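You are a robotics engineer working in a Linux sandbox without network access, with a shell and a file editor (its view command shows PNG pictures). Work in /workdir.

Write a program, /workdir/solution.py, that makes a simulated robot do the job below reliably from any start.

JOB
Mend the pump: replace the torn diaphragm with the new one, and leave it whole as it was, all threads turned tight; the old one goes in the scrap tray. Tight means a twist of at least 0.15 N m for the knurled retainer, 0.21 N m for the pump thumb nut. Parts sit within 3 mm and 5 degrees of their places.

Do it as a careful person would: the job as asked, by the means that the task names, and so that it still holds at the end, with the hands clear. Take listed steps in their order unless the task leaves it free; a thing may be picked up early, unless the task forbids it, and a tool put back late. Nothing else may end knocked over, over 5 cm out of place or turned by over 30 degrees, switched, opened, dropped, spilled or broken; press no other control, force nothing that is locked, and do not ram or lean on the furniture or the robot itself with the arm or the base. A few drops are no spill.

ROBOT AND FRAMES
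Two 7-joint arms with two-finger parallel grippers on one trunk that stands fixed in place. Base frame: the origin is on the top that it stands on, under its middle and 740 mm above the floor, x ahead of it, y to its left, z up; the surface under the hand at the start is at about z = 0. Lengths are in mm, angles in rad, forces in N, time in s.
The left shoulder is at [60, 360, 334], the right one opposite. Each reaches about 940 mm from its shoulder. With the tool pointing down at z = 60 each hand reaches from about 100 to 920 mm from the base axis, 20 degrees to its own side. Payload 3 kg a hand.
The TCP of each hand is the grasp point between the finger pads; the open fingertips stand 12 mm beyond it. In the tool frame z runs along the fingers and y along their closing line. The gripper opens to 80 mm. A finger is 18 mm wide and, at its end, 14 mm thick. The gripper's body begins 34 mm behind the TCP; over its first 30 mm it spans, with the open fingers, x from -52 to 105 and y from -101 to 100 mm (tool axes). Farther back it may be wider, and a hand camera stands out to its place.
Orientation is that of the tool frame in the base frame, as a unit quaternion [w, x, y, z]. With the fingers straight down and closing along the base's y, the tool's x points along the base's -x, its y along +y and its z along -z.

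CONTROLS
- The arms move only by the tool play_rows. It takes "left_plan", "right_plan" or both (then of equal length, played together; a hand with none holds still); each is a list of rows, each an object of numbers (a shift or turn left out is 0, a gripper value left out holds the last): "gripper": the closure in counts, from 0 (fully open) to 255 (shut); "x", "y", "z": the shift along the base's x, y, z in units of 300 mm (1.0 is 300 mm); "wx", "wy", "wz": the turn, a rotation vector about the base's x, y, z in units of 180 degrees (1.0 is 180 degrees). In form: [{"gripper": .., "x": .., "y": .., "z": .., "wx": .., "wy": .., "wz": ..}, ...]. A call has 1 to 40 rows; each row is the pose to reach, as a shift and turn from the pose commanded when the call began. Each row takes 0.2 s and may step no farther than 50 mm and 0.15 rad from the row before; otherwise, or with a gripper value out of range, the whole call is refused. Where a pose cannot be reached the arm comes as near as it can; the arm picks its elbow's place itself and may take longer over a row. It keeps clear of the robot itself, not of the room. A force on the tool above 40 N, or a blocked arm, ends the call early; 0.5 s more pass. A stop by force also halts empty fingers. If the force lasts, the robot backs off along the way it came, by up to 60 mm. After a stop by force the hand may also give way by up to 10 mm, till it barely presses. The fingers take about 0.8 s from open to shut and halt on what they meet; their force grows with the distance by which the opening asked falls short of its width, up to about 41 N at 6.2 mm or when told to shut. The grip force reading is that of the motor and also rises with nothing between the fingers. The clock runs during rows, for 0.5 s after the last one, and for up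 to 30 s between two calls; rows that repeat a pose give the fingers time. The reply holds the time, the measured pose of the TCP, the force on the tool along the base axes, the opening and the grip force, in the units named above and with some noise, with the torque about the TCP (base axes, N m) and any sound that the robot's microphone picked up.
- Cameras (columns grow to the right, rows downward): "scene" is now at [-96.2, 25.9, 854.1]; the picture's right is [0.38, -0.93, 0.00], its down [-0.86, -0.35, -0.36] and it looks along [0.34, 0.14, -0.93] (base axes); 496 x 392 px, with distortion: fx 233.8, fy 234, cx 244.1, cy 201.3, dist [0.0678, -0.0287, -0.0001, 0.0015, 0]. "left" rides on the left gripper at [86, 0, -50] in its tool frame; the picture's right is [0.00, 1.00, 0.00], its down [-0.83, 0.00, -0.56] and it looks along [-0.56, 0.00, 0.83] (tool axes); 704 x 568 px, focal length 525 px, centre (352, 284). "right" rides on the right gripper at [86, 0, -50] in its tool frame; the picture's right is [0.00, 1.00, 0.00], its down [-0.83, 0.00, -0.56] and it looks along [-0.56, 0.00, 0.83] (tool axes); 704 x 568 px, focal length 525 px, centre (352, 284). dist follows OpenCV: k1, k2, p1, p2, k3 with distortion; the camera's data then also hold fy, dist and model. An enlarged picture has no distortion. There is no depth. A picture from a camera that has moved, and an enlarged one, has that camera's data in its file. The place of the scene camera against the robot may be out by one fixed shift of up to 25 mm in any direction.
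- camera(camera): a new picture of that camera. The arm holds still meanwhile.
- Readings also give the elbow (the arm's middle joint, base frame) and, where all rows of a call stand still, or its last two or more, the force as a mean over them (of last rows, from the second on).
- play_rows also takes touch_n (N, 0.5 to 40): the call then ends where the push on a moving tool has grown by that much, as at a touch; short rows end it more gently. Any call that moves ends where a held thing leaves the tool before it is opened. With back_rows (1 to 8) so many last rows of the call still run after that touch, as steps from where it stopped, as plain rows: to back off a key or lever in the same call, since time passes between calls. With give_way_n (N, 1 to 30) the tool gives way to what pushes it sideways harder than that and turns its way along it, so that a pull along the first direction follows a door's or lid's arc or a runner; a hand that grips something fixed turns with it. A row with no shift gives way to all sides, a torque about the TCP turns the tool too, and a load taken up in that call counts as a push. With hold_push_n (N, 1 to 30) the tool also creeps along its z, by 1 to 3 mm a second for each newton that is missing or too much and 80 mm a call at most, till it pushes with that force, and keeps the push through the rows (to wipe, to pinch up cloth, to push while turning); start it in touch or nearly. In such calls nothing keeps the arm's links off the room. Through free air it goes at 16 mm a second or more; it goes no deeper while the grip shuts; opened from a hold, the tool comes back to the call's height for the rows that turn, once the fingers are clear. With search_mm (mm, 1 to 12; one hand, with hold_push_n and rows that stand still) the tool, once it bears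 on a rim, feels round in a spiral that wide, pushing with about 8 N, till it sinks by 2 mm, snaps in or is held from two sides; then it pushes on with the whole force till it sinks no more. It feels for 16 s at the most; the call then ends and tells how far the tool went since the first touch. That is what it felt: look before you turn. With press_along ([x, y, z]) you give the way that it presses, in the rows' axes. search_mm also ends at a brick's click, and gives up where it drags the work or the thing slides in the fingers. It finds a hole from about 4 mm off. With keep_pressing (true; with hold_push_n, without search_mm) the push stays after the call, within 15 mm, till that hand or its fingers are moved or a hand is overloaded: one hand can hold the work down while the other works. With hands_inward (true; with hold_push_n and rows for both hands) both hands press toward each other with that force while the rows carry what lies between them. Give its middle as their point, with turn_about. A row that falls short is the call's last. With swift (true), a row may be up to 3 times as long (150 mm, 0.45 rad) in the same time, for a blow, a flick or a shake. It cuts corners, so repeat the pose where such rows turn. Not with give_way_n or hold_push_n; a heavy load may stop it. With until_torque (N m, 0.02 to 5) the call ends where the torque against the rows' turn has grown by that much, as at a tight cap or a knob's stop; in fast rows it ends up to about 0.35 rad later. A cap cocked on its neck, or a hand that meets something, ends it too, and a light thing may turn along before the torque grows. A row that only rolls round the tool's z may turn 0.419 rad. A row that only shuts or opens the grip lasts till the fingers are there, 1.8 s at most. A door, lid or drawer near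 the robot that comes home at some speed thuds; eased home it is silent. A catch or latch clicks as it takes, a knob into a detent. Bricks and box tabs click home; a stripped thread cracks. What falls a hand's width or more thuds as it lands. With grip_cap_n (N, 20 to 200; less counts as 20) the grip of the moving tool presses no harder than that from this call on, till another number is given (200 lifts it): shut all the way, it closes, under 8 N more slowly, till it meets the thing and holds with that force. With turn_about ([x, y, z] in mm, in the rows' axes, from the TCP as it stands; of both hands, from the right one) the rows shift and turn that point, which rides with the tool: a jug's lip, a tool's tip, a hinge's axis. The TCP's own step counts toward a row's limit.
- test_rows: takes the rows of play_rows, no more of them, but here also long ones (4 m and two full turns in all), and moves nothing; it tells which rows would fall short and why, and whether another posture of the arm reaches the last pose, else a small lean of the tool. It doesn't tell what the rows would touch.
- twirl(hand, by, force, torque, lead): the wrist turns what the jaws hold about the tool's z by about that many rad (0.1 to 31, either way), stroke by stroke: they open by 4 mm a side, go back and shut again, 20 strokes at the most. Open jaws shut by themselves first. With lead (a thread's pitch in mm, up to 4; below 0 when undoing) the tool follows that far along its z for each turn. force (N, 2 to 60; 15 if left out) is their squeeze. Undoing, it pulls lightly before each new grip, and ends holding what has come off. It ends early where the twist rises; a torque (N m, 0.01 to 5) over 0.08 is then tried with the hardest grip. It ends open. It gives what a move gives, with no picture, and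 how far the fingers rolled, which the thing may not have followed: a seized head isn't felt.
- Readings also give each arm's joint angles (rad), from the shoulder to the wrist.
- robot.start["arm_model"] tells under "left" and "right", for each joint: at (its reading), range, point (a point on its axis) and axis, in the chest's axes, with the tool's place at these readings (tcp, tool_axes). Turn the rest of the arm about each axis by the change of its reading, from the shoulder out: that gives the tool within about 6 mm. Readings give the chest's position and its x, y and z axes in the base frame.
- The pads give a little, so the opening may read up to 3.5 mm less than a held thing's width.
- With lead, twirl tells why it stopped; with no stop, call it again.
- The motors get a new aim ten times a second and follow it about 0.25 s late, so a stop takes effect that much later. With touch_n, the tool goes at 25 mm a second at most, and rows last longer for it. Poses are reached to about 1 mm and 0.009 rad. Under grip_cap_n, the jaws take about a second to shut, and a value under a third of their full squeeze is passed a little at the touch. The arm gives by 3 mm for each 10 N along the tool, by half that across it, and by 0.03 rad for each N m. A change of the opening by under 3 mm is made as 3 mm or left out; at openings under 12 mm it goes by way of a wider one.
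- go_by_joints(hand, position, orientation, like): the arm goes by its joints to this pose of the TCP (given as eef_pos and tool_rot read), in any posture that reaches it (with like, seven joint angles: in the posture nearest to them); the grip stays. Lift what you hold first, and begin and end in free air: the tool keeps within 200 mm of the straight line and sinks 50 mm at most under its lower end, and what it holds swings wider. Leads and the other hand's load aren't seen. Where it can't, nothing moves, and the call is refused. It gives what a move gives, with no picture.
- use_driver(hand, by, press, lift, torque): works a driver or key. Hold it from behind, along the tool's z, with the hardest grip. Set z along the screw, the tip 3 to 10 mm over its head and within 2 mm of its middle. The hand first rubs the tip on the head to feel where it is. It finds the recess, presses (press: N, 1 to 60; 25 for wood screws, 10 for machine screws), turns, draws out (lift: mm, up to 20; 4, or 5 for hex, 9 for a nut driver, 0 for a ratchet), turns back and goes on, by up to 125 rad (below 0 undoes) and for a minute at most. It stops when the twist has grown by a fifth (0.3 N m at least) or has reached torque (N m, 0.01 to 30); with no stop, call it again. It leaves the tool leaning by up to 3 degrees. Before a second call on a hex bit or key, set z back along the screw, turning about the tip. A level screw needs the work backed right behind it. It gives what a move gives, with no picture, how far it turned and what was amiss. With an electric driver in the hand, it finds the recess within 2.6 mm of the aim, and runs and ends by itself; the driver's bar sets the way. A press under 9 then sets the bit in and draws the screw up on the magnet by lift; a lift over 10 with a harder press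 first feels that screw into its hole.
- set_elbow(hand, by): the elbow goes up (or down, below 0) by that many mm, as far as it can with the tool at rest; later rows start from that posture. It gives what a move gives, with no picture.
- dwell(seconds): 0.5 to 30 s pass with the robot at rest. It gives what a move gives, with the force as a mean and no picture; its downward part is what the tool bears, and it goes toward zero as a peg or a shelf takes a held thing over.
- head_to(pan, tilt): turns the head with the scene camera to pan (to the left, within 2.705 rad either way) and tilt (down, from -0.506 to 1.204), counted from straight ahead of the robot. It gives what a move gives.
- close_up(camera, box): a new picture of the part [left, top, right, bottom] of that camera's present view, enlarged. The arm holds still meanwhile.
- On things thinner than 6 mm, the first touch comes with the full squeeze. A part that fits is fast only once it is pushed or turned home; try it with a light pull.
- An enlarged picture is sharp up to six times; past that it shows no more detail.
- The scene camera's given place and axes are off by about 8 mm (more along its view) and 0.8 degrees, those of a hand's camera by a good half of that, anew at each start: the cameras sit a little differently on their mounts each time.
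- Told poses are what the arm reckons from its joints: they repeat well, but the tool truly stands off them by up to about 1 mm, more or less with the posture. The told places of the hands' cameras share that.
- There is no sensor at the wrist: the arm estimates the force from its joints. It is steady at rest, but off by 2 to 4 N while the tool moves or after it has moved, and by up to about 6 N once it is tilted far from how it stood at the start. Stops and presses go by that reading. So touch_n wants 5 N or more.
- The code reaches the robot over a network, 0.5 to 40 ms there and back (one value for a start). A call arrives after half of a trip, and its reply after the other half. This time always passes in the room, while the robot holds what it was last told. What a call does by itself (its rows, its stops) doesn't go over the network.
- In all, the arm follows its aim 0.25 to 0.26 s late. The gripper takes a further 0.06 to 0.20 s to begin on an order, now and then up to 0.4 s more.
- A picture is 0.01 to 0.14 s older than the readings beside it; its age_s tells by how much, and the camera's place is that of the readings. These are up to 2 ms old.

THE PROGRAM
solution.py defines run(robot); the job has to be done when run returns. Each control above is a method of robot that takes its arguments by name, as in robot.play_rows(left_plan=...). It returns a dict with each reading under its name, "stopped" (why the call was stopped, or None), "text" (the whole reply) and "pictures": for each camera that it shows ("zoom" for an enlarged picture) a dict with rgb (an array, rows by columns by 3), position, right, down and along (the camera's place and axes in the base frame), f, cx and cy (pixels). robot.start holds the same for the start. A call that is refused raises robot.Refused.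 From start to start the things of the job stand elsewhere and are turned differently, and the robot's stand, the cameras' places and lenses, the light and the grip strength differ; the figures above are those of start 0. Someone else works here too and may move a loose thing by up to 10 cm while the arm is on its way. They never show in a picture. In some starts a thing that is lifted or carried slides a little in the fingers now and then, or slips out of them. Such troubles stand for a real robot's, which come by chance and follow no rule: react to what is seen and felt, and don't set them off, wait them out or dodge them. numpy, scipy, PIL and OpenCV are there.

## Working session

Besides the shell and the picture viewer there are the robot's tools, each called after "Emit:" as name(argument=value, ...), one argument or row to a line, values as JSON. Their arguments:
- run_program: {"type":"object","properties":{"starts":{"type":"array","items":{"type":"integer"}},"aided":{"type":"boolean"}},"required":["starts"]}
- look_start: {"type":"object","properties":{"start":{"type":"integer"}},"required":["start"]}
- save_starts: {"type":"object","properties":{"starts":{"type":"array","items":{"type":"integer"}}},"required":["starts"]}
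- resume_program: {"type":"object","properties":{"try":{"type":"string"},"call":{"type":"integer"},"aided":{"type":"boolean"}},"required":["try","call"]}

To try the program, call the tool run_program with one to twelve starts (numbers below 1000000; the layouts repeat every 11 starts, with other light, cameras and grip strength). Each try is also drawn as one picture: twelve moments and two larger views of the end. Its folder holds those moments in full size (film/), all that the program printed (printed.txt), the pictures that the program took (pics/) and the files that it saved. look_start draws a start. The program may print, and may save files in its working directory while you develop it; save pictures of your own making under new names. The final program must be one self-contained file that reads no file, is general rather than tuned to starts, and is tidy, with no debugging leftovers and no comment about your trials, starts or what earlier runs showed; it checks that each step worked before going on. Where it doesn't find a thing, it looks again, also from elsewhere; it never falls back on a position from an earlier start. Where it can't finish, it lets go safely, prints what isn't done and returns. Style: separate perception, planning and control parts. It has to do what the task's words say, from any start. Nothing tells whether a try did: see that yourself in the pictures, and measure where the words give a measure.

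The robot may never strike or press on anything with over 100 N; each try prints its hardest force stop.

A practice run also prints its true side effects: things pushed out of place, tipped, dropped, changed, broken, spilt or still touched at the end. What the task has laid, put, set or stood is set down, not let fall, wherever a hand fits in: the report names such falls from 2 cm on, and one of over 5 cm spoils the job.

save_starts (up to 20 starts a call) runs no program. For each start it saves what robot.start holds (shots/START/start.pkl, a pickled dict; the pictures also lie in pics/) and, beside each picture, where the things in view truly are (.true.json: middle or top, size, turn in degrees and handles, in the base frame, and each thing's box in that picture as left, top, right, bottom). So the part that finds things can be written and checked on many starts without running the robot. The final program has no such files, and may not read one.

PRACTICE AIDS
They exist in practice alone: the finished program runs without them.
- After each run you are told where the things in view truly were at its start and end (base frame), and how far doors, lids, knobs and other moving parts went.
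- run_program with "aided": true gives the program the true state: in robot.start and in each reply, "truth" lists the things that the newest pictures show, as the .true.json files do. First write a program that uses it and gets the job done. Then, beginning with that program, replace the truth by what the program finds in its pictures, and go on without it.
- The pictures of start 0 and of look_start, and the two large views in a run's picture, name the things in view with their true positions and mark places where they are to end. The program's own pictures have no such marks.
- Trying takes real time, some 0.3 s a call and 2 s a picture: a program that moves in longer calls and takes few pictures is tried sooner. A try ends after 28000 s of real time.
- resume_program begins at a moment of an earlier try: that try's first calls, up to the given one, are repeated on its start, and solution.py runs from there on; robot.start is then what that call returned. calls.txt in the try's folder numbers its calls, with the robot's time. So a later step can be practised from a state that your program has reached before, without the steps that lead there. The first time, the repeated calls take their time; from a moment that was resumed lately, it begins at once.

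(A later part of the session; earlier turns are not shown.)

Emit:
run_program(
  starts=[112,113,114,115,116,117,118,119,120,121,122,123],
  aided=true,
)

```text
start 112: the program ran to its end; ended at 1445 s after 695 calls; force stops 0; side effects: none; picture: runs/037_start112/film.png
truly, at the start (base frame, mm): pump body middle [176.0, 100.0, 71.0], turned -60.0 degrees; new diaphragm middle [217.0, 489.0, 22.0], turned -105.0 degrees; chamber plate middle [154.0, 139.0, 90.0], turned -60.0 degrees; valve plate middle [154.0, 139.0, 102.0], turned -60.0 degrees; head gasket middle [154.0, 139.0, 109.0], turned -60.0 degrees; pump head middle [145.0, 134.0, 121.0], turned -60.0 degrees; pump thumb nut middle [132.0, 177.0, 139.0], turned -60.0 degrees; pump thumb nut middle [175.0, 101.0, 139.0], turned -60.0 degrees; pump scrap top [136.0, -129.0, 4.0], turned -119.0 degrees; pump leaflet middle [480.0, 223.0, 133.0], turned -79.0 degrees; blue hose plug middle [426.0, 692.0, 15.0], turned -179.0 degrees; green hose plug middle [460.0, 692.0, 15.0], turned -179.0 degrees; blue hose plug middle [388.0, 692.0, 15.0], turned -177.0 degrees; green hose plug middle [498.0, 692.0, 15.0], turned 0.0 degrees; red hose plug middle [354.0, 692.0, 15.0], turned -180.0 degrees; red hose plug middle [316.0, 692.0, 15.0], turned 0.0 degrees
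truly, at the end (base frame, mm): pump body middle [177.0, 99.0, 71.0], turned -61.0 degrees; new diaphragm middle [155.0, 138.0, 80.0], turned -125.0 degrees; chamber plate middle [155.0, 138.0, 90.0], turned -62.0 degrees; valve plate middle [156.0, 138.0, 102.0], turned -62.0 degrees; head gasket middle [156.0, 138.0, 109.0], turned -62.0 degrees; pump head middle [147.0, 133.0, 121.0], turned -62.0 degrees; pump thumb nut middle [134.0, 177.0, 139.0], turned -113.0 degrees; pump thumb nut middle [176.0, 99.0, 139.0], turned 1.0 degrees; torn diaphragm middle [138.0, -120.0, 6.0], turned -166.0 degrees; pump scrap top [136.0, -129.0, 4.0], turned -119.0 degrees; teal t-shirt middle [353.0, -387.0, 36.0], its own corners (two of the hem, then the upper outer ends) [[357.0, -466.0, 5.0], [349.0, -394.0, 5.0], [451.0, -338.0, 5.0], [276.0, -442.0, 5.0]], the middle of its top edge [376.0, -303.0, 9.0], 20% lying open; soft goods tote middle [362.0, -390.0, 45.0], turned -90.0 degrees; red hose plug middle [316.0, 692.0, 15.0], turned 0.0 degrees; red hose plug middle [354.0, 692.0, 15.0], turned -180.0 degrees; blue hose plug middle [388.0, 692.0, 15.0], turned -177.0 degrees; blue hose plug middle [426.0, 692.0, 15.0], turned -179.0 degrees

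start 113: the program ran to its end; ended at 852 s after 1464 calls; force stops 0; side effects: none; picture: runs/037_start113/film.png
truly, at the start (base frame, mm): pump body middle [226.0, 144.0, 71.0], turned -47.0 degrees; new diaphragm middle [234.0, 503.0, 22.0], turned -76.0 degrees; chamber plate middle [195.0, 177.0, 90.0], turned -47.0 degrees; head gasket middle [195.0, 177.0, 109.0], turned -47.0 degrees; pump head middle [188.0, 170.0, 121.0], turned -47.0 degrees; pump thumb nut middle [165.0, 209.0, 139.0], turned -47.0 degrees; pump thumb nut middle [225.0, 145.0, 139.0], turned -47.0 degrees; pump scrap top [129.0, -132.0, 4.0], turned -97.0 degrees; pump leaflet middle [505.0, 194.0, 133.0], turned -94.0 degrees; blue hose plug middle [388.0, 692.0, 15.0], turned -177.0 degrees; blue hose plug middle [426.0, 692.0, 15.0], turned -179.0 degrees; red hose plug middle [354.0, 692.0, 15.0], turned -180.0 degrees; green hose plug middle [460.0, 692.0, 15.0], turned -179.0 degrees; red hose plug middle [316.0, 692.0, 15.0], turned 0.0 degrees; green hose plug middle [498.0, 692.0, 15.0], turned 0.0 degrees; yellow hose plug middle [282.0, 692.0, 15.0], turned -178.0 degrees
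truly, at the end (base frame, mm): pump body middle [236.0, 66.0, 71.0], turned -61.0 degrees; new diaphragm middle [234.0, 503.0, 22.0], turned -76.0 degrees; chamber plate middle [214.0, 106.0, 90.0], turned -61.0 degrees; head gasket middle [214.0, 106.0, 109.0], turned -61.0 degrees; pump head middle [206.0, 101.0, 121.0], turned -61.0 degrees; pump thumb nut middle [193.0, 145.0, 139.0], turned -61.0 degrees; pump thumb nut middle [54.0, -47.0, 9.0], turned -111.0 degrees; pump scrap top [129.0, -132.0, 4.0], turned -97.0 degrees; teal t-shirt middle [353.0, -387.0, 36.0], its own corners (two of the hem, then the upper outer ends) [[357.0, -466.0, 5.0], [349.0, -394.0, 5.0], [451.0, -338.0, 5.0], [276.0, -442.0, 5.0]], the middle of its top edge [376.0, -303.0, 9.0], 20% lying open; soft goods tote middle [362.0, -390.0, 45.0], turned -90.0 degrees; red hose plug middle [316.0, 692.0, 15.0], turned 0.0 degrees; red hose plug middle [354.0, 692.0, 15.0], turned -180.0 degrees; blue hose plug middle [388.0, 692.0, 15.0], turned -177.0 degrees; blue hose plug middle [426.0, 692.0, 15.0], turned -179.0 degrees; green hose plug middle [460.0, 692.0, 15.0], turned -179.0 degrees; spares board middle [190.0, 534.0, 14.0], turned -76.0 degrees

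start 114: the program ran to its end; ended at 2203 s after 1732 calls; force stops 0; side effects: none; picture: runs/037_start114/film.png
truly, at the start (base frame, mm): pump body middle [112.0, 191.0, 71.0], turned -150.0 degrees; chamber plate middle [151.0, 214.0, 90.0], turned -150.0 degrees; head gasket middle [151.0, 214.0, 109.0], turned -150.0 degrees; pump head middle [146.0, 223.0, 121.0], turned -150.0 degrees; pump thumb nut middle [189.0, 236.0, 139.0], turned -150.0 degrees; pump thumb nut middle [113.0, 192.0, 139.0], turned -150.0 degrees; pump scrap top [184.0, -112.0, 4.0], turned -73.0 degrees; pump leaflet middle [488.0, 170.0, 133.0], turned -90.0 degrees; blue hose plug middle [388.0, 692.0, 15.0], turned -177.0 degrees; red hose plug middle [354.0, 692.0, 15.0], turned -180.0 degrees; blue hose plug middle [426.0, 692.0, 15.0], turned -179.0 degrees; green hose plug middle [460.0, 692.0, 15.0], turned -179.0 degrees; green hose plug middle [498.0, 692.0, 15.0], turned 0.0 degrees
truly, at the end (base frame, mm): pump body middle [259.0, 97.0, 71.0], turned -69.0 degrees; new diaphragm middle [309.0, 53.0, 33.0], turned 27.0 degrees; chamber plate middle [403.0, -132.0, 41.0], turned -114.0 degrees; valve plate middle [405.0, -132.0, 29.0], turned -113.0 degrees; head gasket middle [406.0, -131.0, 22.0], turned -113.0 degrees; pump head middle [399.0, -127.0, 10.0], turned -113.0 degrees; knurled retainer middle [528.0, -179.0, 7.0], turned -46.0 degrees; pump thumb nut middle [344.0, -160.0, 9.0], turned -109.0 degrees; pump thumb nut middle [304.0, -90.0, 9.0], turned -109.0 degrees; torn diaphragm middle [186.0, -103.0, 6.0], turned -151.0 degrees; pump scrap top [184.0, -112.0, 4.0], turned -73.0 degrees; scrap tray middle [184.0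, -112.0, 18.0], turned -73.0 degrees; teal t-shirt middle [353.0, -387.0, 36.0], its own corners (two of the hem, then the upper outer ends) [[357.0, -466.0, 5.0], [349.0, -394.0, 5.0], [451.0, -338.0, 5.0], [276.0, -442.0, 5.0]], the middle of its top edge [376.0, -303.0, 9.0], 20% lying open; soft goods tote middle [362.0, -390.0, 45.0], turned -90.0 degrees; pump leaflet middle [488.0, 170.0, 133.0], turned -90.0 degrees

start 115: the program ran to its end; ended at 1602 s after 815 calls; force stops 2, the hardest at 40 N; side effects: none; picture: runs/037_start115/film.png
truly, at the start (base frame, mm): pump body middle [161.0, 175.0, 71.0], turned -106.0 degrees; new diaphragm middle [232.0, 508.0, 22.0], turned -86.0 degrees; chamber plate middle [173.0, 218.0, 90.0], turned -106.0 degrees; valve plate middle [173.0, 218.0, 102.0], turned -106.0 degrees; head gasket middle [173.0, 218.0, 109.0], turned -106.0 degrees; pump head middle [164.0, 221.0, 121.0], turned -106.0 degrees; pump thumb nut middle [186.0, 260.0, 139.0], turned -106.0 degrees; pump thumb nut middle [161.0, 176.0, 139.0], turned -106.0 degrees; pump scrap top [144.0, -67.0, 4.0], turned -100.0 degrees; pump leaflet middle [443.0, 269.0, 133.0], turned -84.0 degrees; spares board middle [194.0, 546.0, 14.0], turned -86.0 degrees; red hose plug middle [354.0, 742.0, 15.0], turned -180.0 degrees; red hose plug middle [316.0, 742.0, 15.0], turned 0.0 degrees; blue hose plug middle [388.0, 742.0, 15.0], turned -177.0 degrees; blue hose plug middle [426.0, 742.0, 15.0], turned -179.0 degrees; green hose plug middle [460.0, 742.0, 15.0], turned -179.0 degrees
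truly, at the end (base frame, mm): pump body middle [159.0, 174.0, 71.0], turned -107.0 degrees; new diaphragm middle [173.0, 217.0, 80.0], turned -173.0 degrees; chamber plate middle [172.0, 217.0, 90.0], turned -107.0 degrees; valve plate middle [172.0, 217.0, 102.0], turned -107.0 degrees; head gasket middle [172.0, 217.0, 109.0], turned -107.0 degrees; pump head middle [162.0, 220.0, 121.0], turned -107.0 degrees; pump thumb nut middle [185.0, 260.0, 139.0], turned -47.0 degrees; pump thumb nut middle [160.0, 175.0, 139.0], turned -107.0 degrees; torn diaphragm middle [146.0, -57.0, 6.0], turned 172.0 degrees; pump scrap top [144.0, -67.0, 4.0], turned -100.0 degrees; teal t-shirt middle [353.0, -337.0, 36.0], its own corners (two of the hem, then the upper outer ends) [[357.0, -416.0, 5.0], [349.0, -344.0, 5.0], [451.0, -288.0, 5.0], [276.0, -392.0, 5.0]], the middle of its top edge [376.0, -253.0, 9.0], 20% lying open; soft goods tote middle [362.0, -340.0, 45.0], turned -90.0 degrees; blue hose plug middle [388.0, 742.0, 15.0], turned -177.0 degrees; blue hose plug middle [426.0, 742.0, 15.0], turned -179.0 degrees; spares board middle [194.0, 546.0, 14.0], turned -86.0 degrees; green hose plug middle [460.0, 742.0, 15.0], turned -179.0 degrees

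start 116: the program ran to its end; ended at 1509 s after 751 calls; force stops 0; side effects: none; picture: runs/037_start116/film.png
truly, at the start (base frame, mm): pump body middle [206.0, 155.0, 71.0], turned -52.0 degrees; new diaphragm middle [210.0, 470.0, 22.0], turned -110.0 degrees; chamber plate middle [178.0, 190.0, 90.0], turned -52.0 degrees; valve plate middle [178.0, 190.0, 102.0], turned -52.0 degrees; head gasket middle [178.0, 190.0, 109.0], turned -52.0 degrees; pump head middle [170.0, 184.0, 121.0], turned -52.0 degrees; pump thumb nut middle [151.0, 224.0, 139.0], turned -52.0 degrees; pump thumb nut middle [205.0, 155.0, 139.0], turned -52.0 degrees; pump leaflet middle [485.0, 188.0, 133.0], turned -86.0 degrees; spares board middle [190.0, 520.0, 14.0], turned -110.0 degrees; red hose plug middle [316.0, 692.0, 15.0], turned 0.0 degrees; red hose plug middle [354.0, 692.0, 15.0], turned -180.0 degrees; yellow hose plug middle [282.0, 692.0, 15.0], turned -178.0 degrees; blue hose plug middle [388.0, 692.0, 15.0], turned -177.0 degrees; yellow hose plug middle [244.0, 692.0, 15.0], turned -179.0 degrees; blue hose plug middle [426.0, 692.0, 15.0], turned -179.0 degrees
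truly, at the end (base frame, mm): pump body middle [206.0, 154.0, 71.0], turned -52.0 degrees; new diaphragm middle [178.0, 189.0, 80.0], turned 62.0 degrees; chamber plate middle [178.0, 189.0, 90.0], turned -52.0 degrees; valve plate middle [178.0, 189.0, 102.0], turned -52.0 degrees; head gasket middle [178.0, 189.0, 109.0], turned -52.0 degrees; pump head middle [171.0, 183.0, 121.0], turned -52.0 degrees; pump thumb nut middle [151.0, 224.0, 139.0], turned -170.0 degrees; pump thumb nut middle [205.0, 155.0, 140.0], turned 27.0 degrees; teal t-shirt middle [353.0, -387.0, 36.0], its own corners (two of the hem, then the upper outer ends) [[357.0, -466.0, 5.0], [349.0, -394.0, 5.0], [451.0, -338.0, 5.0], [276.0, -442.0, 5.0]], the middle of its top edge [376.0, -303.0, 9.0], 20% lying open; soft goods tote middle [362.0, -390.0, 45.0], turned -90.0 degrees; red hose plug middle [316.0, 692.0, 15.0], turned 0.0 degrees; red hose plug middle [354.0, 692.0, 15.0], turned -180.0 degrees; yellow hose plug middle [282.0, 692.0, 15.0], turned -178.0 degrees; yellow hose plug middle [244.0, 692.0, 15.0], turned -179.0 degrees; sensor hose board middle [362.0, 766.0, 4.0], turned -90.0 degrees; red hose middle [335.0, 784.0, 11.0]

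start 117: the program ran to its end; ended at 2201 s after 1094 calls; force stops 0; side effects: pump nut0 is still touched; pump torn was dropped, not set down; picture: runs/037_start117/film.png
truly, at the start (base frame, mm): pump body middle [147.0, 150.0, 71.0], turned -99.0 degrees; chamber plate middle [154.0, 195.0, 90.0], turned -99.0 degrees; head gasket middle [154.0, 195.0, 109.0], turned -99.0 degrees; pump head middle [144.0, 196.0, 121.0], turned -99.0 degrees; pump thumb nut middle [160.0, 238.0, 139.0], turned -99.0 degrees; pump thumb nut middle [147.0, 151.0, 139.0], turned -99.0 degrees; pump scrap top [155.0, -106.0, 4.0], turned -70.0 degrees; pump leaflet middle [505.0, 159.0, 133.0], turned -84.0 degrees; green hose plug middle [460.0, 692.0, 15.0], turned -179.0 degrees; green hose plug middle [498.0, 692.0, 15.0], turned 0.0 degrees; blue hose plug middle [426.0, 692.0, 15.0], turned -179.0 degrees
truly, at the end (base frame, mm): pump body middle [235.0, 72.0, 71.0], turned -65.0 degrees; new diaphragm middle [216.0, 113.0, 80.0], turned 49.0 degrees; chamber plate middle [216.0, 113.0, 90.0], turned -65.0 degrees; valve plate middle [217.0, 114.0, 102.0], turned -66.0 degrees; head gasket middle [217.0, 113.0, 109.0], turned -65.0 degrees; pump head middle [208.0, 109.0, 121.0], turned -65.0 degrees; knurled retainer middle [216.0, 113.0, 88.0], turned -8.0 degrees; pump thumb nut middle [198.0, 153.0, 140.0], turned -141.0 degrees; pump thumb nut middle [330.0, -160.0, 9.0], turned 153.0 degrees; scrap tray middle [155.0, -106.0, 18.0], turned -70.0 degrees; pump leaflet middle [505.0, 159.0, 133.0], turned -84.0 degrees; spares board middle [169.0, 511.0, 14.0], turned -103.0 degrees

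start 118: the program ran to its end; ended at 1886 s after 1008 calls; force stops 0; side effects: none; picture: runs/037_start118/film.png
truly, at the start (base frame, mm): pump body middle [235.0, 79.0, 71.0], turned -83.0 degrees; new diaphragm middle [208.0, 511.0, 22.0], turned -66.0 degrees; chamber plate middle [229.0, 124.0, 90.0], turned -83.0 degrees; head gasket middle [229.0, 124.0, 109.0], turned -83.0 degrees; pump head middle [219.0, 122.0, 121.0], turned -83.0 degrees; pump thumb nut middle [224.0, 167.0, 139.0], turned -83.0 degrees; pump thumb nut middle [235.0, 80.0, 139.0], turned -83.0 degrees; pump scrap top [127.0, -140.0, 4.0], turned -90.0 degrees; pump leaflet middle [498.0, 214.0, 133.0], turned -78.0 degrees
truly, at the end (base frame, mm): pump body middle [235.0, 75.0, 71.0], turned -83.0 degrees; new diaphragm middle [229.0, 120.0, 80.0], turned -92.0 degrees; chamber plate middle [229.0, 120.0, 90.0], turned -84.0 degrees; head gasket middle [230.0, 120.0, 109.0], turned -84.0 degrees; pump head middle [219.0, 119.0, 121.0], turned -84.0 degrees; pump thumb nut middle [224.0, 164.0, 139.0], turned -68.0 degrees; pump thumb nut middle [235.0, 76.0, 139.0], turned -38.0 degrees; torn diaphragm middle [126.0, -133.0, 6.0], turned -164.0 degrees; pump scrap top [127.0, -140.0, 4.0], turned -90.0 degrees; teal t-shirt middle [353.0, -387.0, 36.0], its own corners (two of the hem, then the upper outer ends) [[357.0, -466.0, 5.0], [349.0, -394.0, 5.0], [451.0, -338.0, 5.0], [276.0, -442.0, 5.0]], the middle of its top edge [376.0, -303.0, 9.0], 20% lying open; soft goods tote middle [362.0, -390.0, 45.0], turned -90.0 degrees; red hose plug middle [354.0, 692.0, 15.0], turned -180.0 degrees; yellow hose plug middle [282.0, 692.0, 15.0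], turned -178.0 degrees; blue hose plug middle [426.0, 692.0, 15.0], turned -179.0 degrees; green hose plug middle [460.0, 692.0, 15.0], turned -179.0 degrees; sensor hose board middle [362.0, 766.0, 4.0], turned -90.0 degrees

start 119: the program ran to its end; ended at 2202 s after 1515 calls; force stops 0; side effects: pump nut0 is still touched; pump torn was dropped, not set down; picture: runs/037_start119/film.png
truly, at the start (base frame, mm): pump body middle [187.0, 120.0, 71.0], turned -120.0 degrees; chamber plate middle [210.0, 159.0, 90.0], turned -120.0 degrees; head gasket middle [210.0, 159.0, 109.0], turned -120.0 degrees; pump head middle [201.0, 164.0, 121.0], turned -120.0 degrees; pump thumb nut middle [232.0, 197.0, 139.0], turned -120.0 degrees; pump thumb nut middle [188.0, 120.0, 139.0], turned -120.0 degrees; pump scrap top [151.0, -109.0, 4.0], turned -106.0 degrees; pump leaflet middle [498.0, 192.0, 133.0], turned -87.0 degrees; blue hose plug middle [388.0, 692.0, 15.0], turned -177.0 degrees; red hose plug middle [354.0, 692.0, 15.0], turned -180.0 degrees; blue hose plug middle [426.0, 692.0, 15.0], turned -179.0 degrees; green hose plug middle [460.0, 692.0, 15.0], turned -179.0 degrees; green hose plug middle [498.0, 692.0, 15.0], turned 0.0 degrees; sensor hose board middle [362.0, 766.0, 4.0], turned -90.0 degrees; blue hose middle [407.0, 784.0, 11.0]; red hose middle [335.0, 784.0, 11.0]
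truly, at the end (base frame, mm): pump body middle [223.0, 89.0, 71.0], turned -98.0 degrees; new diaphragm middle [228.0, 133.0, 80.0], turned -141.0 degrees; chamber plate middle [229.0, 133.0, 90.0], turned -98.0 degrees; valve plate middle [229.0, 134.0, 102.0], turned -98.0 degrees; head gasket middle [229.0, 134.0, 109.0], turned -98.0 degrees; pump head middle [219.0, 135.0, 121.0], turned -98.0 degrees; pump thumb nut middle [235.0, 177.0, 146.0], turned -98.0 degrees; pump thumb nut middle [288.0, -100.0, 9.0], turned -101.0 degrees; torn diaphragm middle [153.0, -98.0, 6.0], turned 173.0 degrees; pump scrap top [151.0, -108.0, 4.0], turned -106.0 degrees; pump leaflet middle [510.0, 195.0, 133.0], turned -88.0 degrees; scrap tray middle [151.0, -108.0, 18.0], turned -106.0 degrees; red hose plug middle [316.0, 692.0, 15.0], turned 0.0 degrees; red hose plug middle [354.0, 692.0, 15.0], turned -180.0 degrees; yellow hose plug middle [282.0, 692.0, 15.0], turned -178.0 degrees; blue hose plug middle [388.0, 692.0, 15.0], turned -177.0 degrees

start 120: the program ran to its end; ended at 1642 s after 909 calls; force stops 1, the hardest at 40 N; side effects: none; picture: runs/037_start120/film.png
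truly, at the start (base frame, mm): pump body middle [207.0, 282.0, 71.0], turned -95.0 degrees; new diaphragm middle [159.0, 479.0, 22.0], turned -108.0 degrees; chamber plate middle [211.0, 327.0, 90.0], turned -95.0 degrees; valve plate middle [211.0, 327.0, 102.0], turned -95.0 degrees; head gasket middle [211.0, 327.0, 109.0], turned -95.0 degrees; pump head middle [201.0, 328.0, 121.0], turned -95.0 degrees; pump thumb nut middle [215.0, 371.0, 139.0], turned -95.0 degrees; pump thumb nut middle [207.0, 283.0, 139.0], turned -95.0 degrees; pump scrap top [153.0, -134.0, 4.0], turned -98.0 degrees; pump leaflet middle [457.0, 220.0, 133.0], turned -93.0 degrees; yellow hose plug middle [244.0, 692.0, 15.0], turned -179.0 degrees; yellow hose middle [263.0, 783.0, 11.0]; yellow hose plug middle [282.0, 692.0, 15.0], turned -178.0 degrees; red hose plug middle [316.0, 692.0, 15.0], turned 0.0 degrees; red hose middle [335.0, 784.0, 11.0]; red hose plug middle [354.0, 692.0, 15.0], turned -180.0 degrees
truly, at the end (base frame, mm): pump body middle [206.0, 280.0, 71.0], turned -95.0 degrees; new diaphragm middle [210.0, 324.0, 80.0], turned 142.0 degrees; chamber plate middle [210.0, 325.0, 90.0], turned -96.0 degrees; valve plate middle [210.0, 326.0, 102.0], turned -96.0 degrees; head gasket middle [210.0, 326.0, 109.0], turned -95.0 degrees; pump head middle [200.0, 326.0, 121.0], turned -96.0 degrees; pump thumb nut middle [214.0, 369.0, 139.0], turned -64.0 degrees; pump thumb nut middle [206.0, 281.0, 139.0], turned -27.0 degrees; torn diaphragm middle [155.0, -123.0, 6.0], turned -148.0 degrees; pump scrap top [153.0, -134.0, 4.0], turned -98.0 degrees; teal t-shirt middle [353.0, -387.0, 36.0], its own corners (two of the hem, then the upper outer ends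) [[357.0, -467.0, 5.0], [349.0, -394.0, 5.0], [451.0, -338.0, 5.0], [276.0, -442.0, 5.0]], the middle of its top edge [376.0, -303.0, 9.0], 20% lying open; soft goods tote middle [362.0, -390.0, 45.0], turned -90.0 degrees; blue hose plug middle [426.0, 692.0, 15.0], turned -179.0 degrees; green hose plug middle [460.0, 692.0, 15.0], turned -179.0 degrees; sensor hose board middle [362.0, 765.0, 4.0], turned -90.0 degrees; green hose plug middle [498.0, 692.0, 15.0], turned 0.0 degrees

start 121: the program ran to its end; ended at 1984 s after 1129 calls; force stops 0; side effects: pump torn was dropped, not set down; picture: runs/037_start121/film.png
truly, at the start (base frame, mm): pump body middle [163.0, 174.0, 71.0], turned -131.0 degrees; new diaphragm middle [223.0, 505.0, 22.0], turned -86.0 degrees; chamber plate middle [192.0, 208.0, 90.0], turned -131.0 degrees; valve plate middle [192.0, 208.0, 102.0], turned -131.0 degrees; head gasket middle [192.0, 208.0, 109.0], turned -131.0 degrees; pump head middle [185.0, 214.0, 121.0], turned -131.0 degrees; pump thumb nut middle [221.0, 241.0, 139.0], turned -131.0 degrees; pump thumb nut middle [163.0, 175.0, 139.0], turned -131.0 degrees; pump scrap top [162.0, -61.0, 4.0], turned -120.0 degrees; pump leaflet middle [444.0, 209.0, 133.0], turned -76.0 degrees; spares board middle [186.0, 543.0, 14.0], turned -86.0 degrees; red hose plug middle [316.0, 742.0, 15.0], turned 0.0 degrees; yellow hose plug middle [282.0, 742.0, 15.0], turned -178.0 degrees; red hose plug middle [354.0, 742.0, 15.0], turned -180.0 degrees
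truly, at the end (base frame, mm): pump body middle [262.0, 108.0, 71.0], turned -80.0 degrees; new diaphragm middle [254.0, 153.0, 80.0], turned 79.0 degrees; chamber plate middle [469.0, -75.0, 41.0], turned -90.0 degrees; valve plate middle [466.0, -78.0, 29.0], turned -90.0 degrees; head gasket middle [465.0, -78.0, 22.0], turned -90.0 degrees; pump head middle [454.0, -79.0, 10.0], turned -90.0 degrees; pump thumb nut middle [392.0, -109.0, 9.0], turned -109.0 degrees; pump thumb nut middle [288.0, -99.0, 9.0], turned -83.0 degrees; teal t-shirt middle [353.0, -337.0, 36.0], its own corners (two of the hem, then the upper outer ends) [[357.0, -417.0, 5.0], [349.0, -344.0, 5.0], [451.0, -288.0, 5.0], [276.0, -392.0, 5.0]], the middle of its top edge [376.0, -253.0, 9.0], 20% lying open; soft goods tote middle [362.0, -340.0, 45.0], turned -90.0 degrees; sensor hose board middle [362.0, 815.0, 4.0], turned -90.0 degrees; blue hose middle [407.0, 834.0, 11.0]

start 122: the program ran to its end; ended at 1532 s after 751 calls; force stops 0; side effects: none; picture: runs/037_start122/film.png
truly, at the start (base frame, mm): pump body middle [144.0, 142.0, 71.0], turned -76.0 degrees; chamber plate middle [133.0, 185.0, 90.0], turned -76.0 degrees; valve plate middle [133.0, 185.0, 102.0], turned -76.0 degrees; head gasket middle [133.0, 185.0, 109.0], turned -76.0 degrees; pump head middle [124.0, 183.0, 121.0], turned -76.0 degrees; pump thumb nut middle [123.0, 228.0, 139.0], turned -76.0 degrees; pump thumb nut middle [144.0, 143.0, 139.0], turned -76.0 degrees; pump scrap top [182.0, -117.0, 4.0], turned -102.0 degrees; pump leaflet middle [479.0, 218.0, 133.0], turned -80.0 degrees; blue hose plug middle [388.0, 692.0, 15.0], turned -177.0 degrees;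 red hose plug middle [354.0, 692.0, 15.0], turned -180.0 degrees; blue hose plug middle [426.0, 692.0, 15.0], turned -179.0 degrees; red hose plug middle [316.0, 692.0, 15.0], turned 0.0 degrees
truly, at the end (base frame, mm): pump body middle [144.0, 140.0, 71.0], turned -77.0 degrees; new diaphragm middle [134.0, 184.0, 80.0], turned 1.0 degrees; chamber plate middle [134.0, 185.0, 90.0], turned -78.0 degrees; valve plate middle [134.0, 185.0, 102.0], turned -77.0 degrees; head gasket middle [134.0, 185.0, 109.0], turned -78.0 degrees; pump head middle [124.0, 182.0, 121.0], turned -78.0 degrees; knurled retainer middle [134.0, 184.0, 88.0], turned -36.0 degrees; pump thumb nut middle [124.0, 227.0, 139.0], turned -156.0 degrees; pump thumb nut middle [144.0, 141.0, 139.0], turned 61.0 degrees; torn diaphragm middle [187.0, -107.0, 6.0], turned -151.0 degrees; pump scrap top [182.0, -117.0, 4.0], turned -102.0 degrees; teal t-shirt middle [353.0, -387.0, 36.0], its own corners (two of the hem, then the upper outer ends) [[357.0, -467.0, 5.0], [349.0, -394.0, 5.0], [451.0, -338.0, 5.0], [276.0, -442.0, 5.0]], the middle of its top edge [376.0, -303.0, 9.0], 20% lying open; soft goods tote middle [362.0, -390.0, 45.0], turned -90.0 degrees; red hose plug middle [316.0, 692.0, 15.0], turned 0.0 degrees; red hose plug middle [354.0, 692.0, 15.0], turned -180.0 degrees; blue hose plug middle [388.0, 692.0, 15.0], turned -177.0 degrees

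start 123: the program ran to its end; ended at 1496 s after 715 calls; force stops 0; side effects: none; picture: runs/037_start123/film.png
truly, at the start (base frame, mm): pump body middle [176.0, 100.0, 71.0], turned -60.0 degrees; chamber plate middle [154.0, 139.0, 90.0], turned -60.0 degrees; head gasket middle [154.0, 139.0, 109.0], turned -60.0 degrees; pump head middle [145.0, 134.0, 121.0], turned -60.0 degrees; pump thumb nut middle [132.0, 177.0, 139.0], turned -60.0 degrees; pump thumb nut middle [175.0, 101.0, 139.0], turned -60.0 degrees; pump scrap top [136.0, -129.0, 4.0], turned -119.0 degrees; pump leaflet middle [480.0, 223.0, 133.0], turned -79.0 degrees; blue hose plug middle [388.0, 692.0, 15.0], turned -177.0 degrees; blue hose plug middle [426.0, 692.0, 15.0], turned -179.0 degrees; red hose plug middle [354.0, 692.0, 15.0], turned -180.0 degrees; green hose plug middle [460.0, 692.0, 15.0], turned -179.0 degrees; red hose plug middle [316.0, 692.0, 15.0], turned 0.0 degrees; green hose plug middle [498.0, 692.0, 15.0], turned 0.0 degrees; yellow hose plug middle [282.0, 692.0, 15.0], turned -178.0 degrees
truly, at the end (base frame, mm): pump body middle [174.0, 98.0, 71.0], turned -60.0 degrees; new diaphragm middle [152.0, 137.0, 80.0], turned -103.0 degrees; chamber plate middle [152.0, 137.0, 90.0], turned -60.0 degrees; head gasket middle [152.0, 137.0, 109.0], turned -60.0 degrees; pump head middle [144.0, 132.0, 121.0], turned -60.0 degrees; pump thumb nut middle [130.0, 176.0, 139.0], turned -127.0 degrees; pump thumb nut middle [174.0, 99.0, 140.0], turned -134.0 degrees; torn diaphragm middle [133.0, -121.0, 6.0], turned 104.0 degrees; pump scrap top [136.0, -129.0, 4.0], turned -119.0 degrees; teal t-shirt middle [353.0, -387.0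, 36.0], its own corners (two of the hem, then the upper outer ends) [[357.0, -466.0, 5.0], [349.0, -394.0, 5.0], [451.0, -338.0, 5.0], [276.0, -442.0, 5.0]], the middle of its top edge [376.0, -303.0, 9.0], 20% lying open; soft goods tote middle [362.0, -390.0, 45.0], turned -90.0 degrees; red hose plug middle [316.0, 692.0, 15.0], turned 0.0 degrees; red hose plug middle [354.0, 692.0, 15.0], turned -180.0 degrees; yellow hose plug middle [282.0, 692.0, 15.0], turned -178.0 degrees; blue hose plug middle [388.0, 692.0, 15.0], turned -177.0 degrees; yellow hose plug middle [244.0, 692.0, 15.0], turned -179.0 degrees
```

```bash
cd /workdir; for n in 113 114 115 117 119 120 121; do echo "=== $n"; grep -E "PRINT|DROP|TIPPINGS|FORCED" runs/037_start$n/log.txt | cut -c1-190 | head -34; done
```

```text
=== 113
  155.6 DROP thumb nut [253.  12. 185.]
  159.0 PRINT Trouble: the thumb nut slipped out of the fingers.
  197.8 PRINT Trouble: the right arm does not reach [ 53. -47.  15.].
  242.1 PRINT Trouble: the right arm does not reach [ 24. -63.  13.].
  288.0 PRINT Trouble: the right arm does not reach [ 40. -77.  15.].
  333.6 PRINT Trouble: the right arm does not reach [ 26. -66.  15.].
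  378.6 PRINT Trouble: the right arm does not reach [ 48. -80.  21.].
  424.3 PRINT Trouble: the right arm does not reach [ 22. -59.  21.].
  468.5 PRINT Trouble: the right arm does not reach [ 22. -59.  22.].
  513.2 PRINT Trouble: the right arm does not reach [ 54. -47.  19.].
  558.7 PRINT Trouble: the right arm does not reach [ 53. -47.  19.].
  604.1 PRINT Trouble: the right arm does not reach [ 53. -47.  19.].
  650.5 PRINT Trouble: the right arm does not reach [ 54. -47.  19.].
  695.5 PRINT Trouble: the right arm does not reach [ 53. -47.  19.].
  741.8 PRINT Trouble: the right arm does not reach [ 54. -47.  19.].
  787.9 PRINT Trouble: the right arm does not reach [ 53. -47.  19.].
  835.8 PRINT Trouble: the right arm does not reach [ 53. -47.  19.].
  835.8 PRINT Giving up at 1 take off the thumb nut that went wrong too often
=== 114
  290.1 DROP pump head [248.  99. 185.]
  293.6 PRINT Trouble: the pump head slipped out of the fingers.
  307.0 PRINT Trouble: the pump head slipped out of the fingers.
  622.4 DROP new diaphragm [258.  -8. 202.]
  625.2 PRINT Trouble: the new diaphragm slipped out of the fingers.
  995.9 PRINT Trouble: the left arm did not get there: out of reach.
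 1179.1 PRINT Trouble: the left arm did not get there: out of reach.
 1395.7 PRINT Trouble: the left arm did not get there: out of reach.
 1587.8 PRINT Trouble: the left arm did not get there: out of reach.
 1760.3 PRINT Trouble: the left arm did not get there: out of reach.
 1937.1 PRINT Trouble: the left arm did not get there: out of reach.
 2151.3 PRINT Trouble: the left arm did not get there: out of reach.
 2202.7 PRINT Traceback (most recent call last):
=== 115
   42.8 PRINT Trouble: the right arm did not get there: stopped in row 5 (right hand): the force on the tool passed its limit at 40 N (the readings are from after the stop); the commanded po
  393.6 DROP valve plate [242. 112. 335.]
  395.6 PRINT Trouble: the valve plate slipped out of the fingers.
  667.2 DROP new diaphragm [ 288. -101.  152.]
  671.1 PRINT Trouble: the new diaphragm slipped out of the fingers.
 1041.1 DROP thumb nut [320.  23. 335.]
 1043.9 PRINT Trouble: the thumb nut slipped out of the fingers.
 1160.6 PRINT Trouble: the thumb nut is held askew.
 1594.1 PRINT The pump is mended.
=== 117
  155.8 DROP thumb nut [281. -75. 185.]
  160.8 PRINT Trouble: the thumb nut slipped out of the fingers.
  227.3 TIPPINGS thumb nut [-0.4 0.0 2.3] y0.0 t173.9 30 ['[337.5 -155.7 20.2] y-60.0 t48.7', '[326.5 -136.5 20.2] y-45.0 t48.7', '[366.5 -166.5 20.2] y-45.0 t48.7'] [ 7.  4. 27.]
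  254.1 PRINT Trouble: the thumb nut may not stand upright yet.
  316.6 TIPPINGS thumb nut [-0.8 0.0 1.7] y0.0 t155.8 31 ['[336.8 -154.5 18.0] y-60.0 t48.7', '[325.5 -135.5 18.0] y-45.0 t48.7', '[365.5 -165.5 18.0] y-45.0 t48.7'] [ 4.  4. 28.]
  344.4 PRINT Trouble: the thumb nut may not stand upright yet.
  402.7 TIPPINGS thumb nut [-2.6 0.0 -11.8] y0.0 t30.1 23 ['[328.2 -156.8 11.5] y-60.0 t30.1', '[327.4 -137.4 11.5] y-45.0 t30.1', '[333.6 -159.0 11.5] y-165.0 t30.1'] [15. 19. 41.]
  509.5 DROP thumb nut [258.  -2. 185.]
  514.0 PRINT Trouble: the thumb nut slipped out of the fingers.
  568.6 TIPPINGS thumb nut [-0.1 0.0 -2.2] y0.0 t179.9 11 ['[645.0 -200.0 23.5] y180.0 t27.5', '[418.7 -205.1 23.5] y105.0 t27.5', '[645.1 -191.3 23.5] y-165.0 t27.5'] [47. 26. 43.]
  589.5 PRINT Trouble: the thumb nut may not stand upright yet.
  648.0 DROP thumb nut [ 654. -201.   72.]
  649.9 PRINT Trouble: the thumb nut slipped out of the fingers.
  718.6 TIPPINGS thumb nut [-0.4 0.0 1.9] y0.0 t156.2 21 ['[386.4 -180.0 17.6] y180.0 t48.7', '[366.2 -151.7 17.6] y165.0 t48.7', '[344.4 -96.8 17.6] y-30.0 t48.7'] [16.  3.  4.]
  744.4 PRINT Trouble: the thumb nut may not stand upright yet.
  809.4 TIPPINGS thumb nut [-9.0 0.0 -1.1] y0.0 t84.3 17 ['[379.9 -180.0 12.1] y180.0 t48.7', '[620.1 -220.0 12.1] y-30.0 t48.7', '[409.9 -160.0 12.1] y165.0 t48.7'] [16. 18.  7.]
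  833.6 PRINT Trouble: the thumb nut may not stand upright yet.
  896.1 PRINT Trouble: the fingers shut to 20 mm, not 28 mm.
  976.8 PRINT Trouble: the thumb nut had to be shoved into the open.
 1052.6 PRINT Trouble: the thumb nut slipped out of the fingers.
 1118.3 TIPPINGS thumb nut [-0.2 0.0 2.0] y0.0 t161.9 27 ['[365.9 -161.6 18.5] y165.0 t48.7', '[386.1 -180.0 18.5] y180.0 t48.7', '[474.3 -154.3 18.5] y135.0 t48.7'] [ 7. 19. 10.]
 1149.9 PRINT Trouble: the thumb nut may not stand upright yet.
 1219.4 TIPPINGS thumb nut [-9.0 0.0 -0.8] y0.0 t83.9 27 ['[379.6 -180.0 11.9] y180.0 t48.7', '[399.6 -169.9 11.9] y165.0 t48.7', '[469.7 -149.7 11.9] y135.0 t48.7'] [18. 17. 10.]
 1243.2 PRINT Trouble: the thumb nut may not stand upright yet.
 1574.0 DROP torn diaphragm [166. -78. 178.]
 1577.8 PRINT Trouble: the torn diaphragm slipped out of the fingers.
 1775.2 DROP retainer [360. -92.  86.]
 1777.1 PRINT Trouble: the retainer slipped out of the fingers.
 2201.2 PRINT Traceback (most recent call last):
=== 119
  521.8 DROP torn diaphragm [164. -89. 105.]
  523.7 PRINT Trouble: the torn diaphragm slipped out of the fingers.
  636.3 DROP new diaphragm [400. 250. 340.]
  639.8 PRINT Trouble: the new diaphragm slipped out of the fingers.
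  667.1 PRINT Trouble: the fingers met something on their way down.
  857.1 PRINT Trouble: the fingers met something on their way down.
  933.7 PRINT Trouble: the fingers met something on their way down.
 1520.7 PRINT Trouble: the fingers met something on their way down.
 1598.2 PRINT Trouble: the fingers met something on their way down.
 1664.7 PRINT Trouble: the new diaphragm is held askew.
 1664.7 TIPPINGS new diaphragm [-0.7 0.0 -5.0] y0.0 t30.2 22 ['[568.4 -179.0 4.7] y-30.0 t30.2', '[571.0 -151.6 4.7] y120.0 t30.2', '[590.5 -151.8 4.7] y105.0 t30.2'] [22. 21. 24.]
 2012.9 DROP thumb nut [344. -39. 100.]
 2015.0 PRINT Trouble: the thumb nut slipped out of the fingers.
 2076.9 PRINT Trouble: the thumb nut is held askew.
 2076.9 TIPPINGS thumb nut [-1.2 0.0 1.5] y0.0 t156.0 32 ['[376.2 -160.0 18.4] y180.0 t48.7', '[386.0 -141.6 18.4] y165.0 t48.7', '[336.0 -131.6 18.4] y165.0 t48.7'] [29. 27. 20.]
 2110.3 PRINT Trouble: the thumb nut may not stand upright yet.
 2202.3 PRINT Traceback (most recent call last):
=== 120
  258.7 DROP thumb nut [225.  78. 185.]
  262.2 PRINT Trouble: the thumb nut slipped out of the fingers.
  567.8 DROP chamber plate [219. 118. 185.]
  570.1 PRINT Trouble: the chamber plate slipped out of the fingers.
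  891.0 DROP retainer [ 352. -120.  185.]
  892.5 PRINT Trouble: the retainer slipped out of the fingers.
  939.6 PRINT Trouble: the retainer is held askew.
 1593.3 PRINT Trouble: the right arm did not get there: stopped in row 21 (right hand): the force on the tool passed its limit at 40 N (the readings are from after the stop); the commanded p
 1633.5 PRINT The pump is mended.
=== 121
  165.7 DROP thumb nut [ 288. -100.   62.]
  167.0 PRINT Trouble: the thumb nut slipped out of the fingers.
  592.4 DROP torn diaphragm [167. -49. 123.]
  594.1 PRINT Trouble: the torn diaphragm slipped out of the fingers.
  704.0 DROP new diaphragm [224. 504.  45.]
  706.3 PRINT Trouble: the new diaphragm slipped out of the fingers.
  742.5 DROP new diaphragm [225. 503.  45.]
  744.3 PRINT Trouble: the new diaphragm slipped out of the fingers.
  865.4 DROP retainer [438. -40. 335.]
  868.4 PRINT Trouble: the retainer slipped out of the fingers.
 1079.0 PRINT Trouble: the fingers met something on their way down.
 1154.7 PRINT Trouble: the fingers met something on their way down.
 1211.0 PRINT Trouble: the fingers met something on their way down.
 1267.2 PRINT Trouble: the fingers met something on their way down.
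 1327.1 PRINT Trouble: the fingers met something on their way down.
 1403.8 PRINT Trouble: the fingers met something on their way down.
 1456.1 PRINT Trouble: the fingers met something on their way down.
 1514.3 PRINT Trouble: the fingers met something on their way down.
 1569.7 PRINT Trouble: the fingers met something on their way down.
 1641.0 PRINT Trouble: the fingers met something on their way down.
 1711.7 PRINT Trouble: the fingers met something on their way down.
 1768.0 PRINT Trouble: the fingers met something on their way down.
 1842.8 PRINT Trouble: the fingers met something on their way down.
 1913.0 PRINT Trouble: the fingers met something on their way down.
 1972.9 PRINT Trouble: the fingers met something on their way down.
 1972.9 PRINT Giving up at 11 fit the retainer that went wrong too often
```

```bash
cd /workdir && cat dev/w.sh; echo "=== 121"; awk '$1>=865 && $1<=1330' runs/037_start121/log.txt | grep -E "FALLEN|WATCH|PRINT|pick_up|shove| t \[" | cut -c1-210 | head -50
```

```text
w () 
{ 
    awk -v a=$2 -v b=$3 '$1>=a&&$1<=b' runs/$1/log.txt | grep -v "seek_near\|camera" | sed -e 's/stopped in row \([0-9]*\) ([a-z]* hand): /STOP\1 /' -e 's/the force on the tool changed by as much as was asked[^[]*/touch /' -e 's/  */ /g' -e 's/ play / /' -e 's/, / /g' -e 's/Tz [-0-9.]* //' | cut -c1-${4:-190} | awk '{k=$0; sub(/^ *[0-9.]+ #[0-9]+ /,"",k); if (substr(k,1,40)!=p) print; p=substr(k,1,40)}' | head -${5:-14}
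}
=== 121
  868.4 PRINT Trouble: the retainer slipped out of the fingers.
  873.7 WATCH retainer [([467.0, -72.0, 40.0], -33.0, 0, [33.0, 46.0])]
  897.0  FALLEN retainer 3 [376.  25.] [403.4 37.5 15.3] y-167.8 t78.4 mid [397.1  36.2  16.6] sup 0.46 tint 1.00 [([467.0, -72.0, 40.0], -33.0, 0)]
  915.9  FALLEN retainer 3 [397.  36.] [399.7 34.4 11.2] y19.7 t55.8 mid [404.7  36.2  14.8] sup 0.43 tint 1.00 [([467.0, -72.0, 40.0], -33.0, 0)]
  933.6  FALLEN retainer 3 [534.  22.] [536.0 56.5 41.2] y102.8 t55.3 mid [534.9  61.7  44.9] sup 0.34 tint 0.95 [([467.0, -72.0, 40.0], -33.0, 0)]
  949.2  FALLEN retainer 3 [317.  63.] [310.3 64.1 13.9] y10.3 t69.5 mid [316.2  65.2  16.1] sup 0.35 tint 0.87 [([467.0, -72.0, 40.0], -33.0, 0)]
  970.2  FALLEN retainer 3 [272.  60.] [254.9 96.2 82.4] y-78.0 t87.7 mid [256.3  89.9  82.7] sup 0.30 tint 0.97 [([467.0, -72.0, 40.0], -33.0, 0)]
  993.9  FALLEN retainer 3 [ 393. -109.] [392.2 -110.4 14.9] y45.5 t18.6 mid [ 393.7 -109.    21.1] sup 0.39 tint 0.98 [([467.0, -72.0, 40.0], -33.0, 0)]
 1009.0  FALLEN retainer 3 [ 394. -109.] [392.4 -109.1 17.0] y-50.9 t0.0 mid [ 392.4 -109.1   23.5] sup 0.50 tint 1.00 [([467.0, -72.0, 40.0], -33.0, 0)]
 1024.2  FALLEN retainer 3 [413.  -7.] [395.1 35.8 13.3] y15.0 t69.9 mid [401.   37.4  15.6] sup 0.50 tint 1.00 [([467.0, -72.0, 40.0], -33.0, 0)]
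 1043.7  FALLEN retainer 3 [401.  37.] [386.3 70.3 13.8] y15.6 t65.3 mid [392.   71.9  16.5] sup 0.46 tint 0.98 [([467.0, -72.0, 40.0], -33.0, 0)]
 1059.9  FALLEN retainer 3 [465. -80.] [468.7 -72.2 33.1] y-50.9 t0.0 mid [468.7 -72.2  39.6] sup 0.80 tint 1.00 [([467.0, -72.0, 40.0], -33.0, 0)]
 1059.9 pick_up retainer
 1077.3    #582 play r 40 t [473.4 -77.3 63.9] y129.1 t30.2 F [-0.9, 0.5, 0.9] Tz -0.12 w 39.6 stopped in row 37 (right hand): the force on the tool changed by as much as was asked; the  
 1079.0 PRINT Trouble: the fingers met something on their way down.
 1116.7  FALLEN retainer 3 [469. -72.] [468.5 -72.3 33.2] y-50.9 t0.0 mid [468.5 -72.3  39.7] sup 0.72 tint 1.00 [([467.0, -72.0, 40.0], -33.0, 0)]
 1132.8  FALLEN retainer 3 [469. -72.] [468.4 -72.2 32.7] y-50.9 t0.0 mid [468.4 -72.2  39.2] sup 0.82 tint 1.00 [([467.0, -72.0, 40.0], -33.0, 0)]
 1132.8 pick_up retainer
 1153.0    #625 play r 40 t [473.4 -78.2 64.2] y-51.1 t29.9 F [1.0, 0.1, 0.5] Tz -0.06 w 39.6 stopped in row 36 (right hand): the force on the tool changed by as much as was asked; the  
 1154.7 PRINT Trouble: the fingers met something on their way down.
 1187.9  FALLEN retainer 3 [468. -72.] [468.7 -72.4 32.9] y-50.9 t0.0 mid [468.7 -72.4  39.4] sup 0.76 tint 1.00 [([467.0, -72.0, 40.0], -33.0, 0)]
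 1187.9 pick_up retainer
 1209.3    #661 play r 40 t [466.8 -77.6 63.7] y-118.5 t23.9 F [-1.8, -0.2, 2.3] Tz -0.26 w 39.6 stopped in row 36 (right hand): the force on the tool changed by as much as was asked; the  
 1211.0 PRINT Trouble: the fingers met something on their way down.
 1246.6  FALLEN retainer 3 [469. -72.] [468.6 -72.5 33.3] y-50.9 t0.0 mid [468.6 -72.5  39.8] sup 0.77 tint 1.00 [([467.0, -72.0, 40.0], -33.0, 0)]
 1246.6 pick_up retainer
 1265.5    #695 play r 40 t [465.9 -77.1 63.7] y61.6 t24.2 F [0.9, 0.6, 1.6] Tz -0.13 w 39.4 stopped in row 37 (right hand): the force on the tool changed by as much as was asked; the  
 1267.2 PRINT Trouble: the fingers met something on their way down.
 1308.7  FALLEN retainer 3 [469. -72.] [468.6 -72.5 32.7] y-50.9 t0.0 mid [468.6 -72.5  39.2] sup 0.77 tint 1.00 [([467.0, -72.0, 40.0], -33.0, 0)]
 1308.7 pick_up retainer
 1325.4    #730 play r 40 t [474.9 -80.0 64.0] y129.0 t41.8 F [-0.2, 1.8, 1.0] Tz -0.16 w 39.4 stopped in row 36 (right hand): the force on the tool changed by as much as was asked; the  
 1327.1 PRINT Trouble: the fingers met something on their way down.
```

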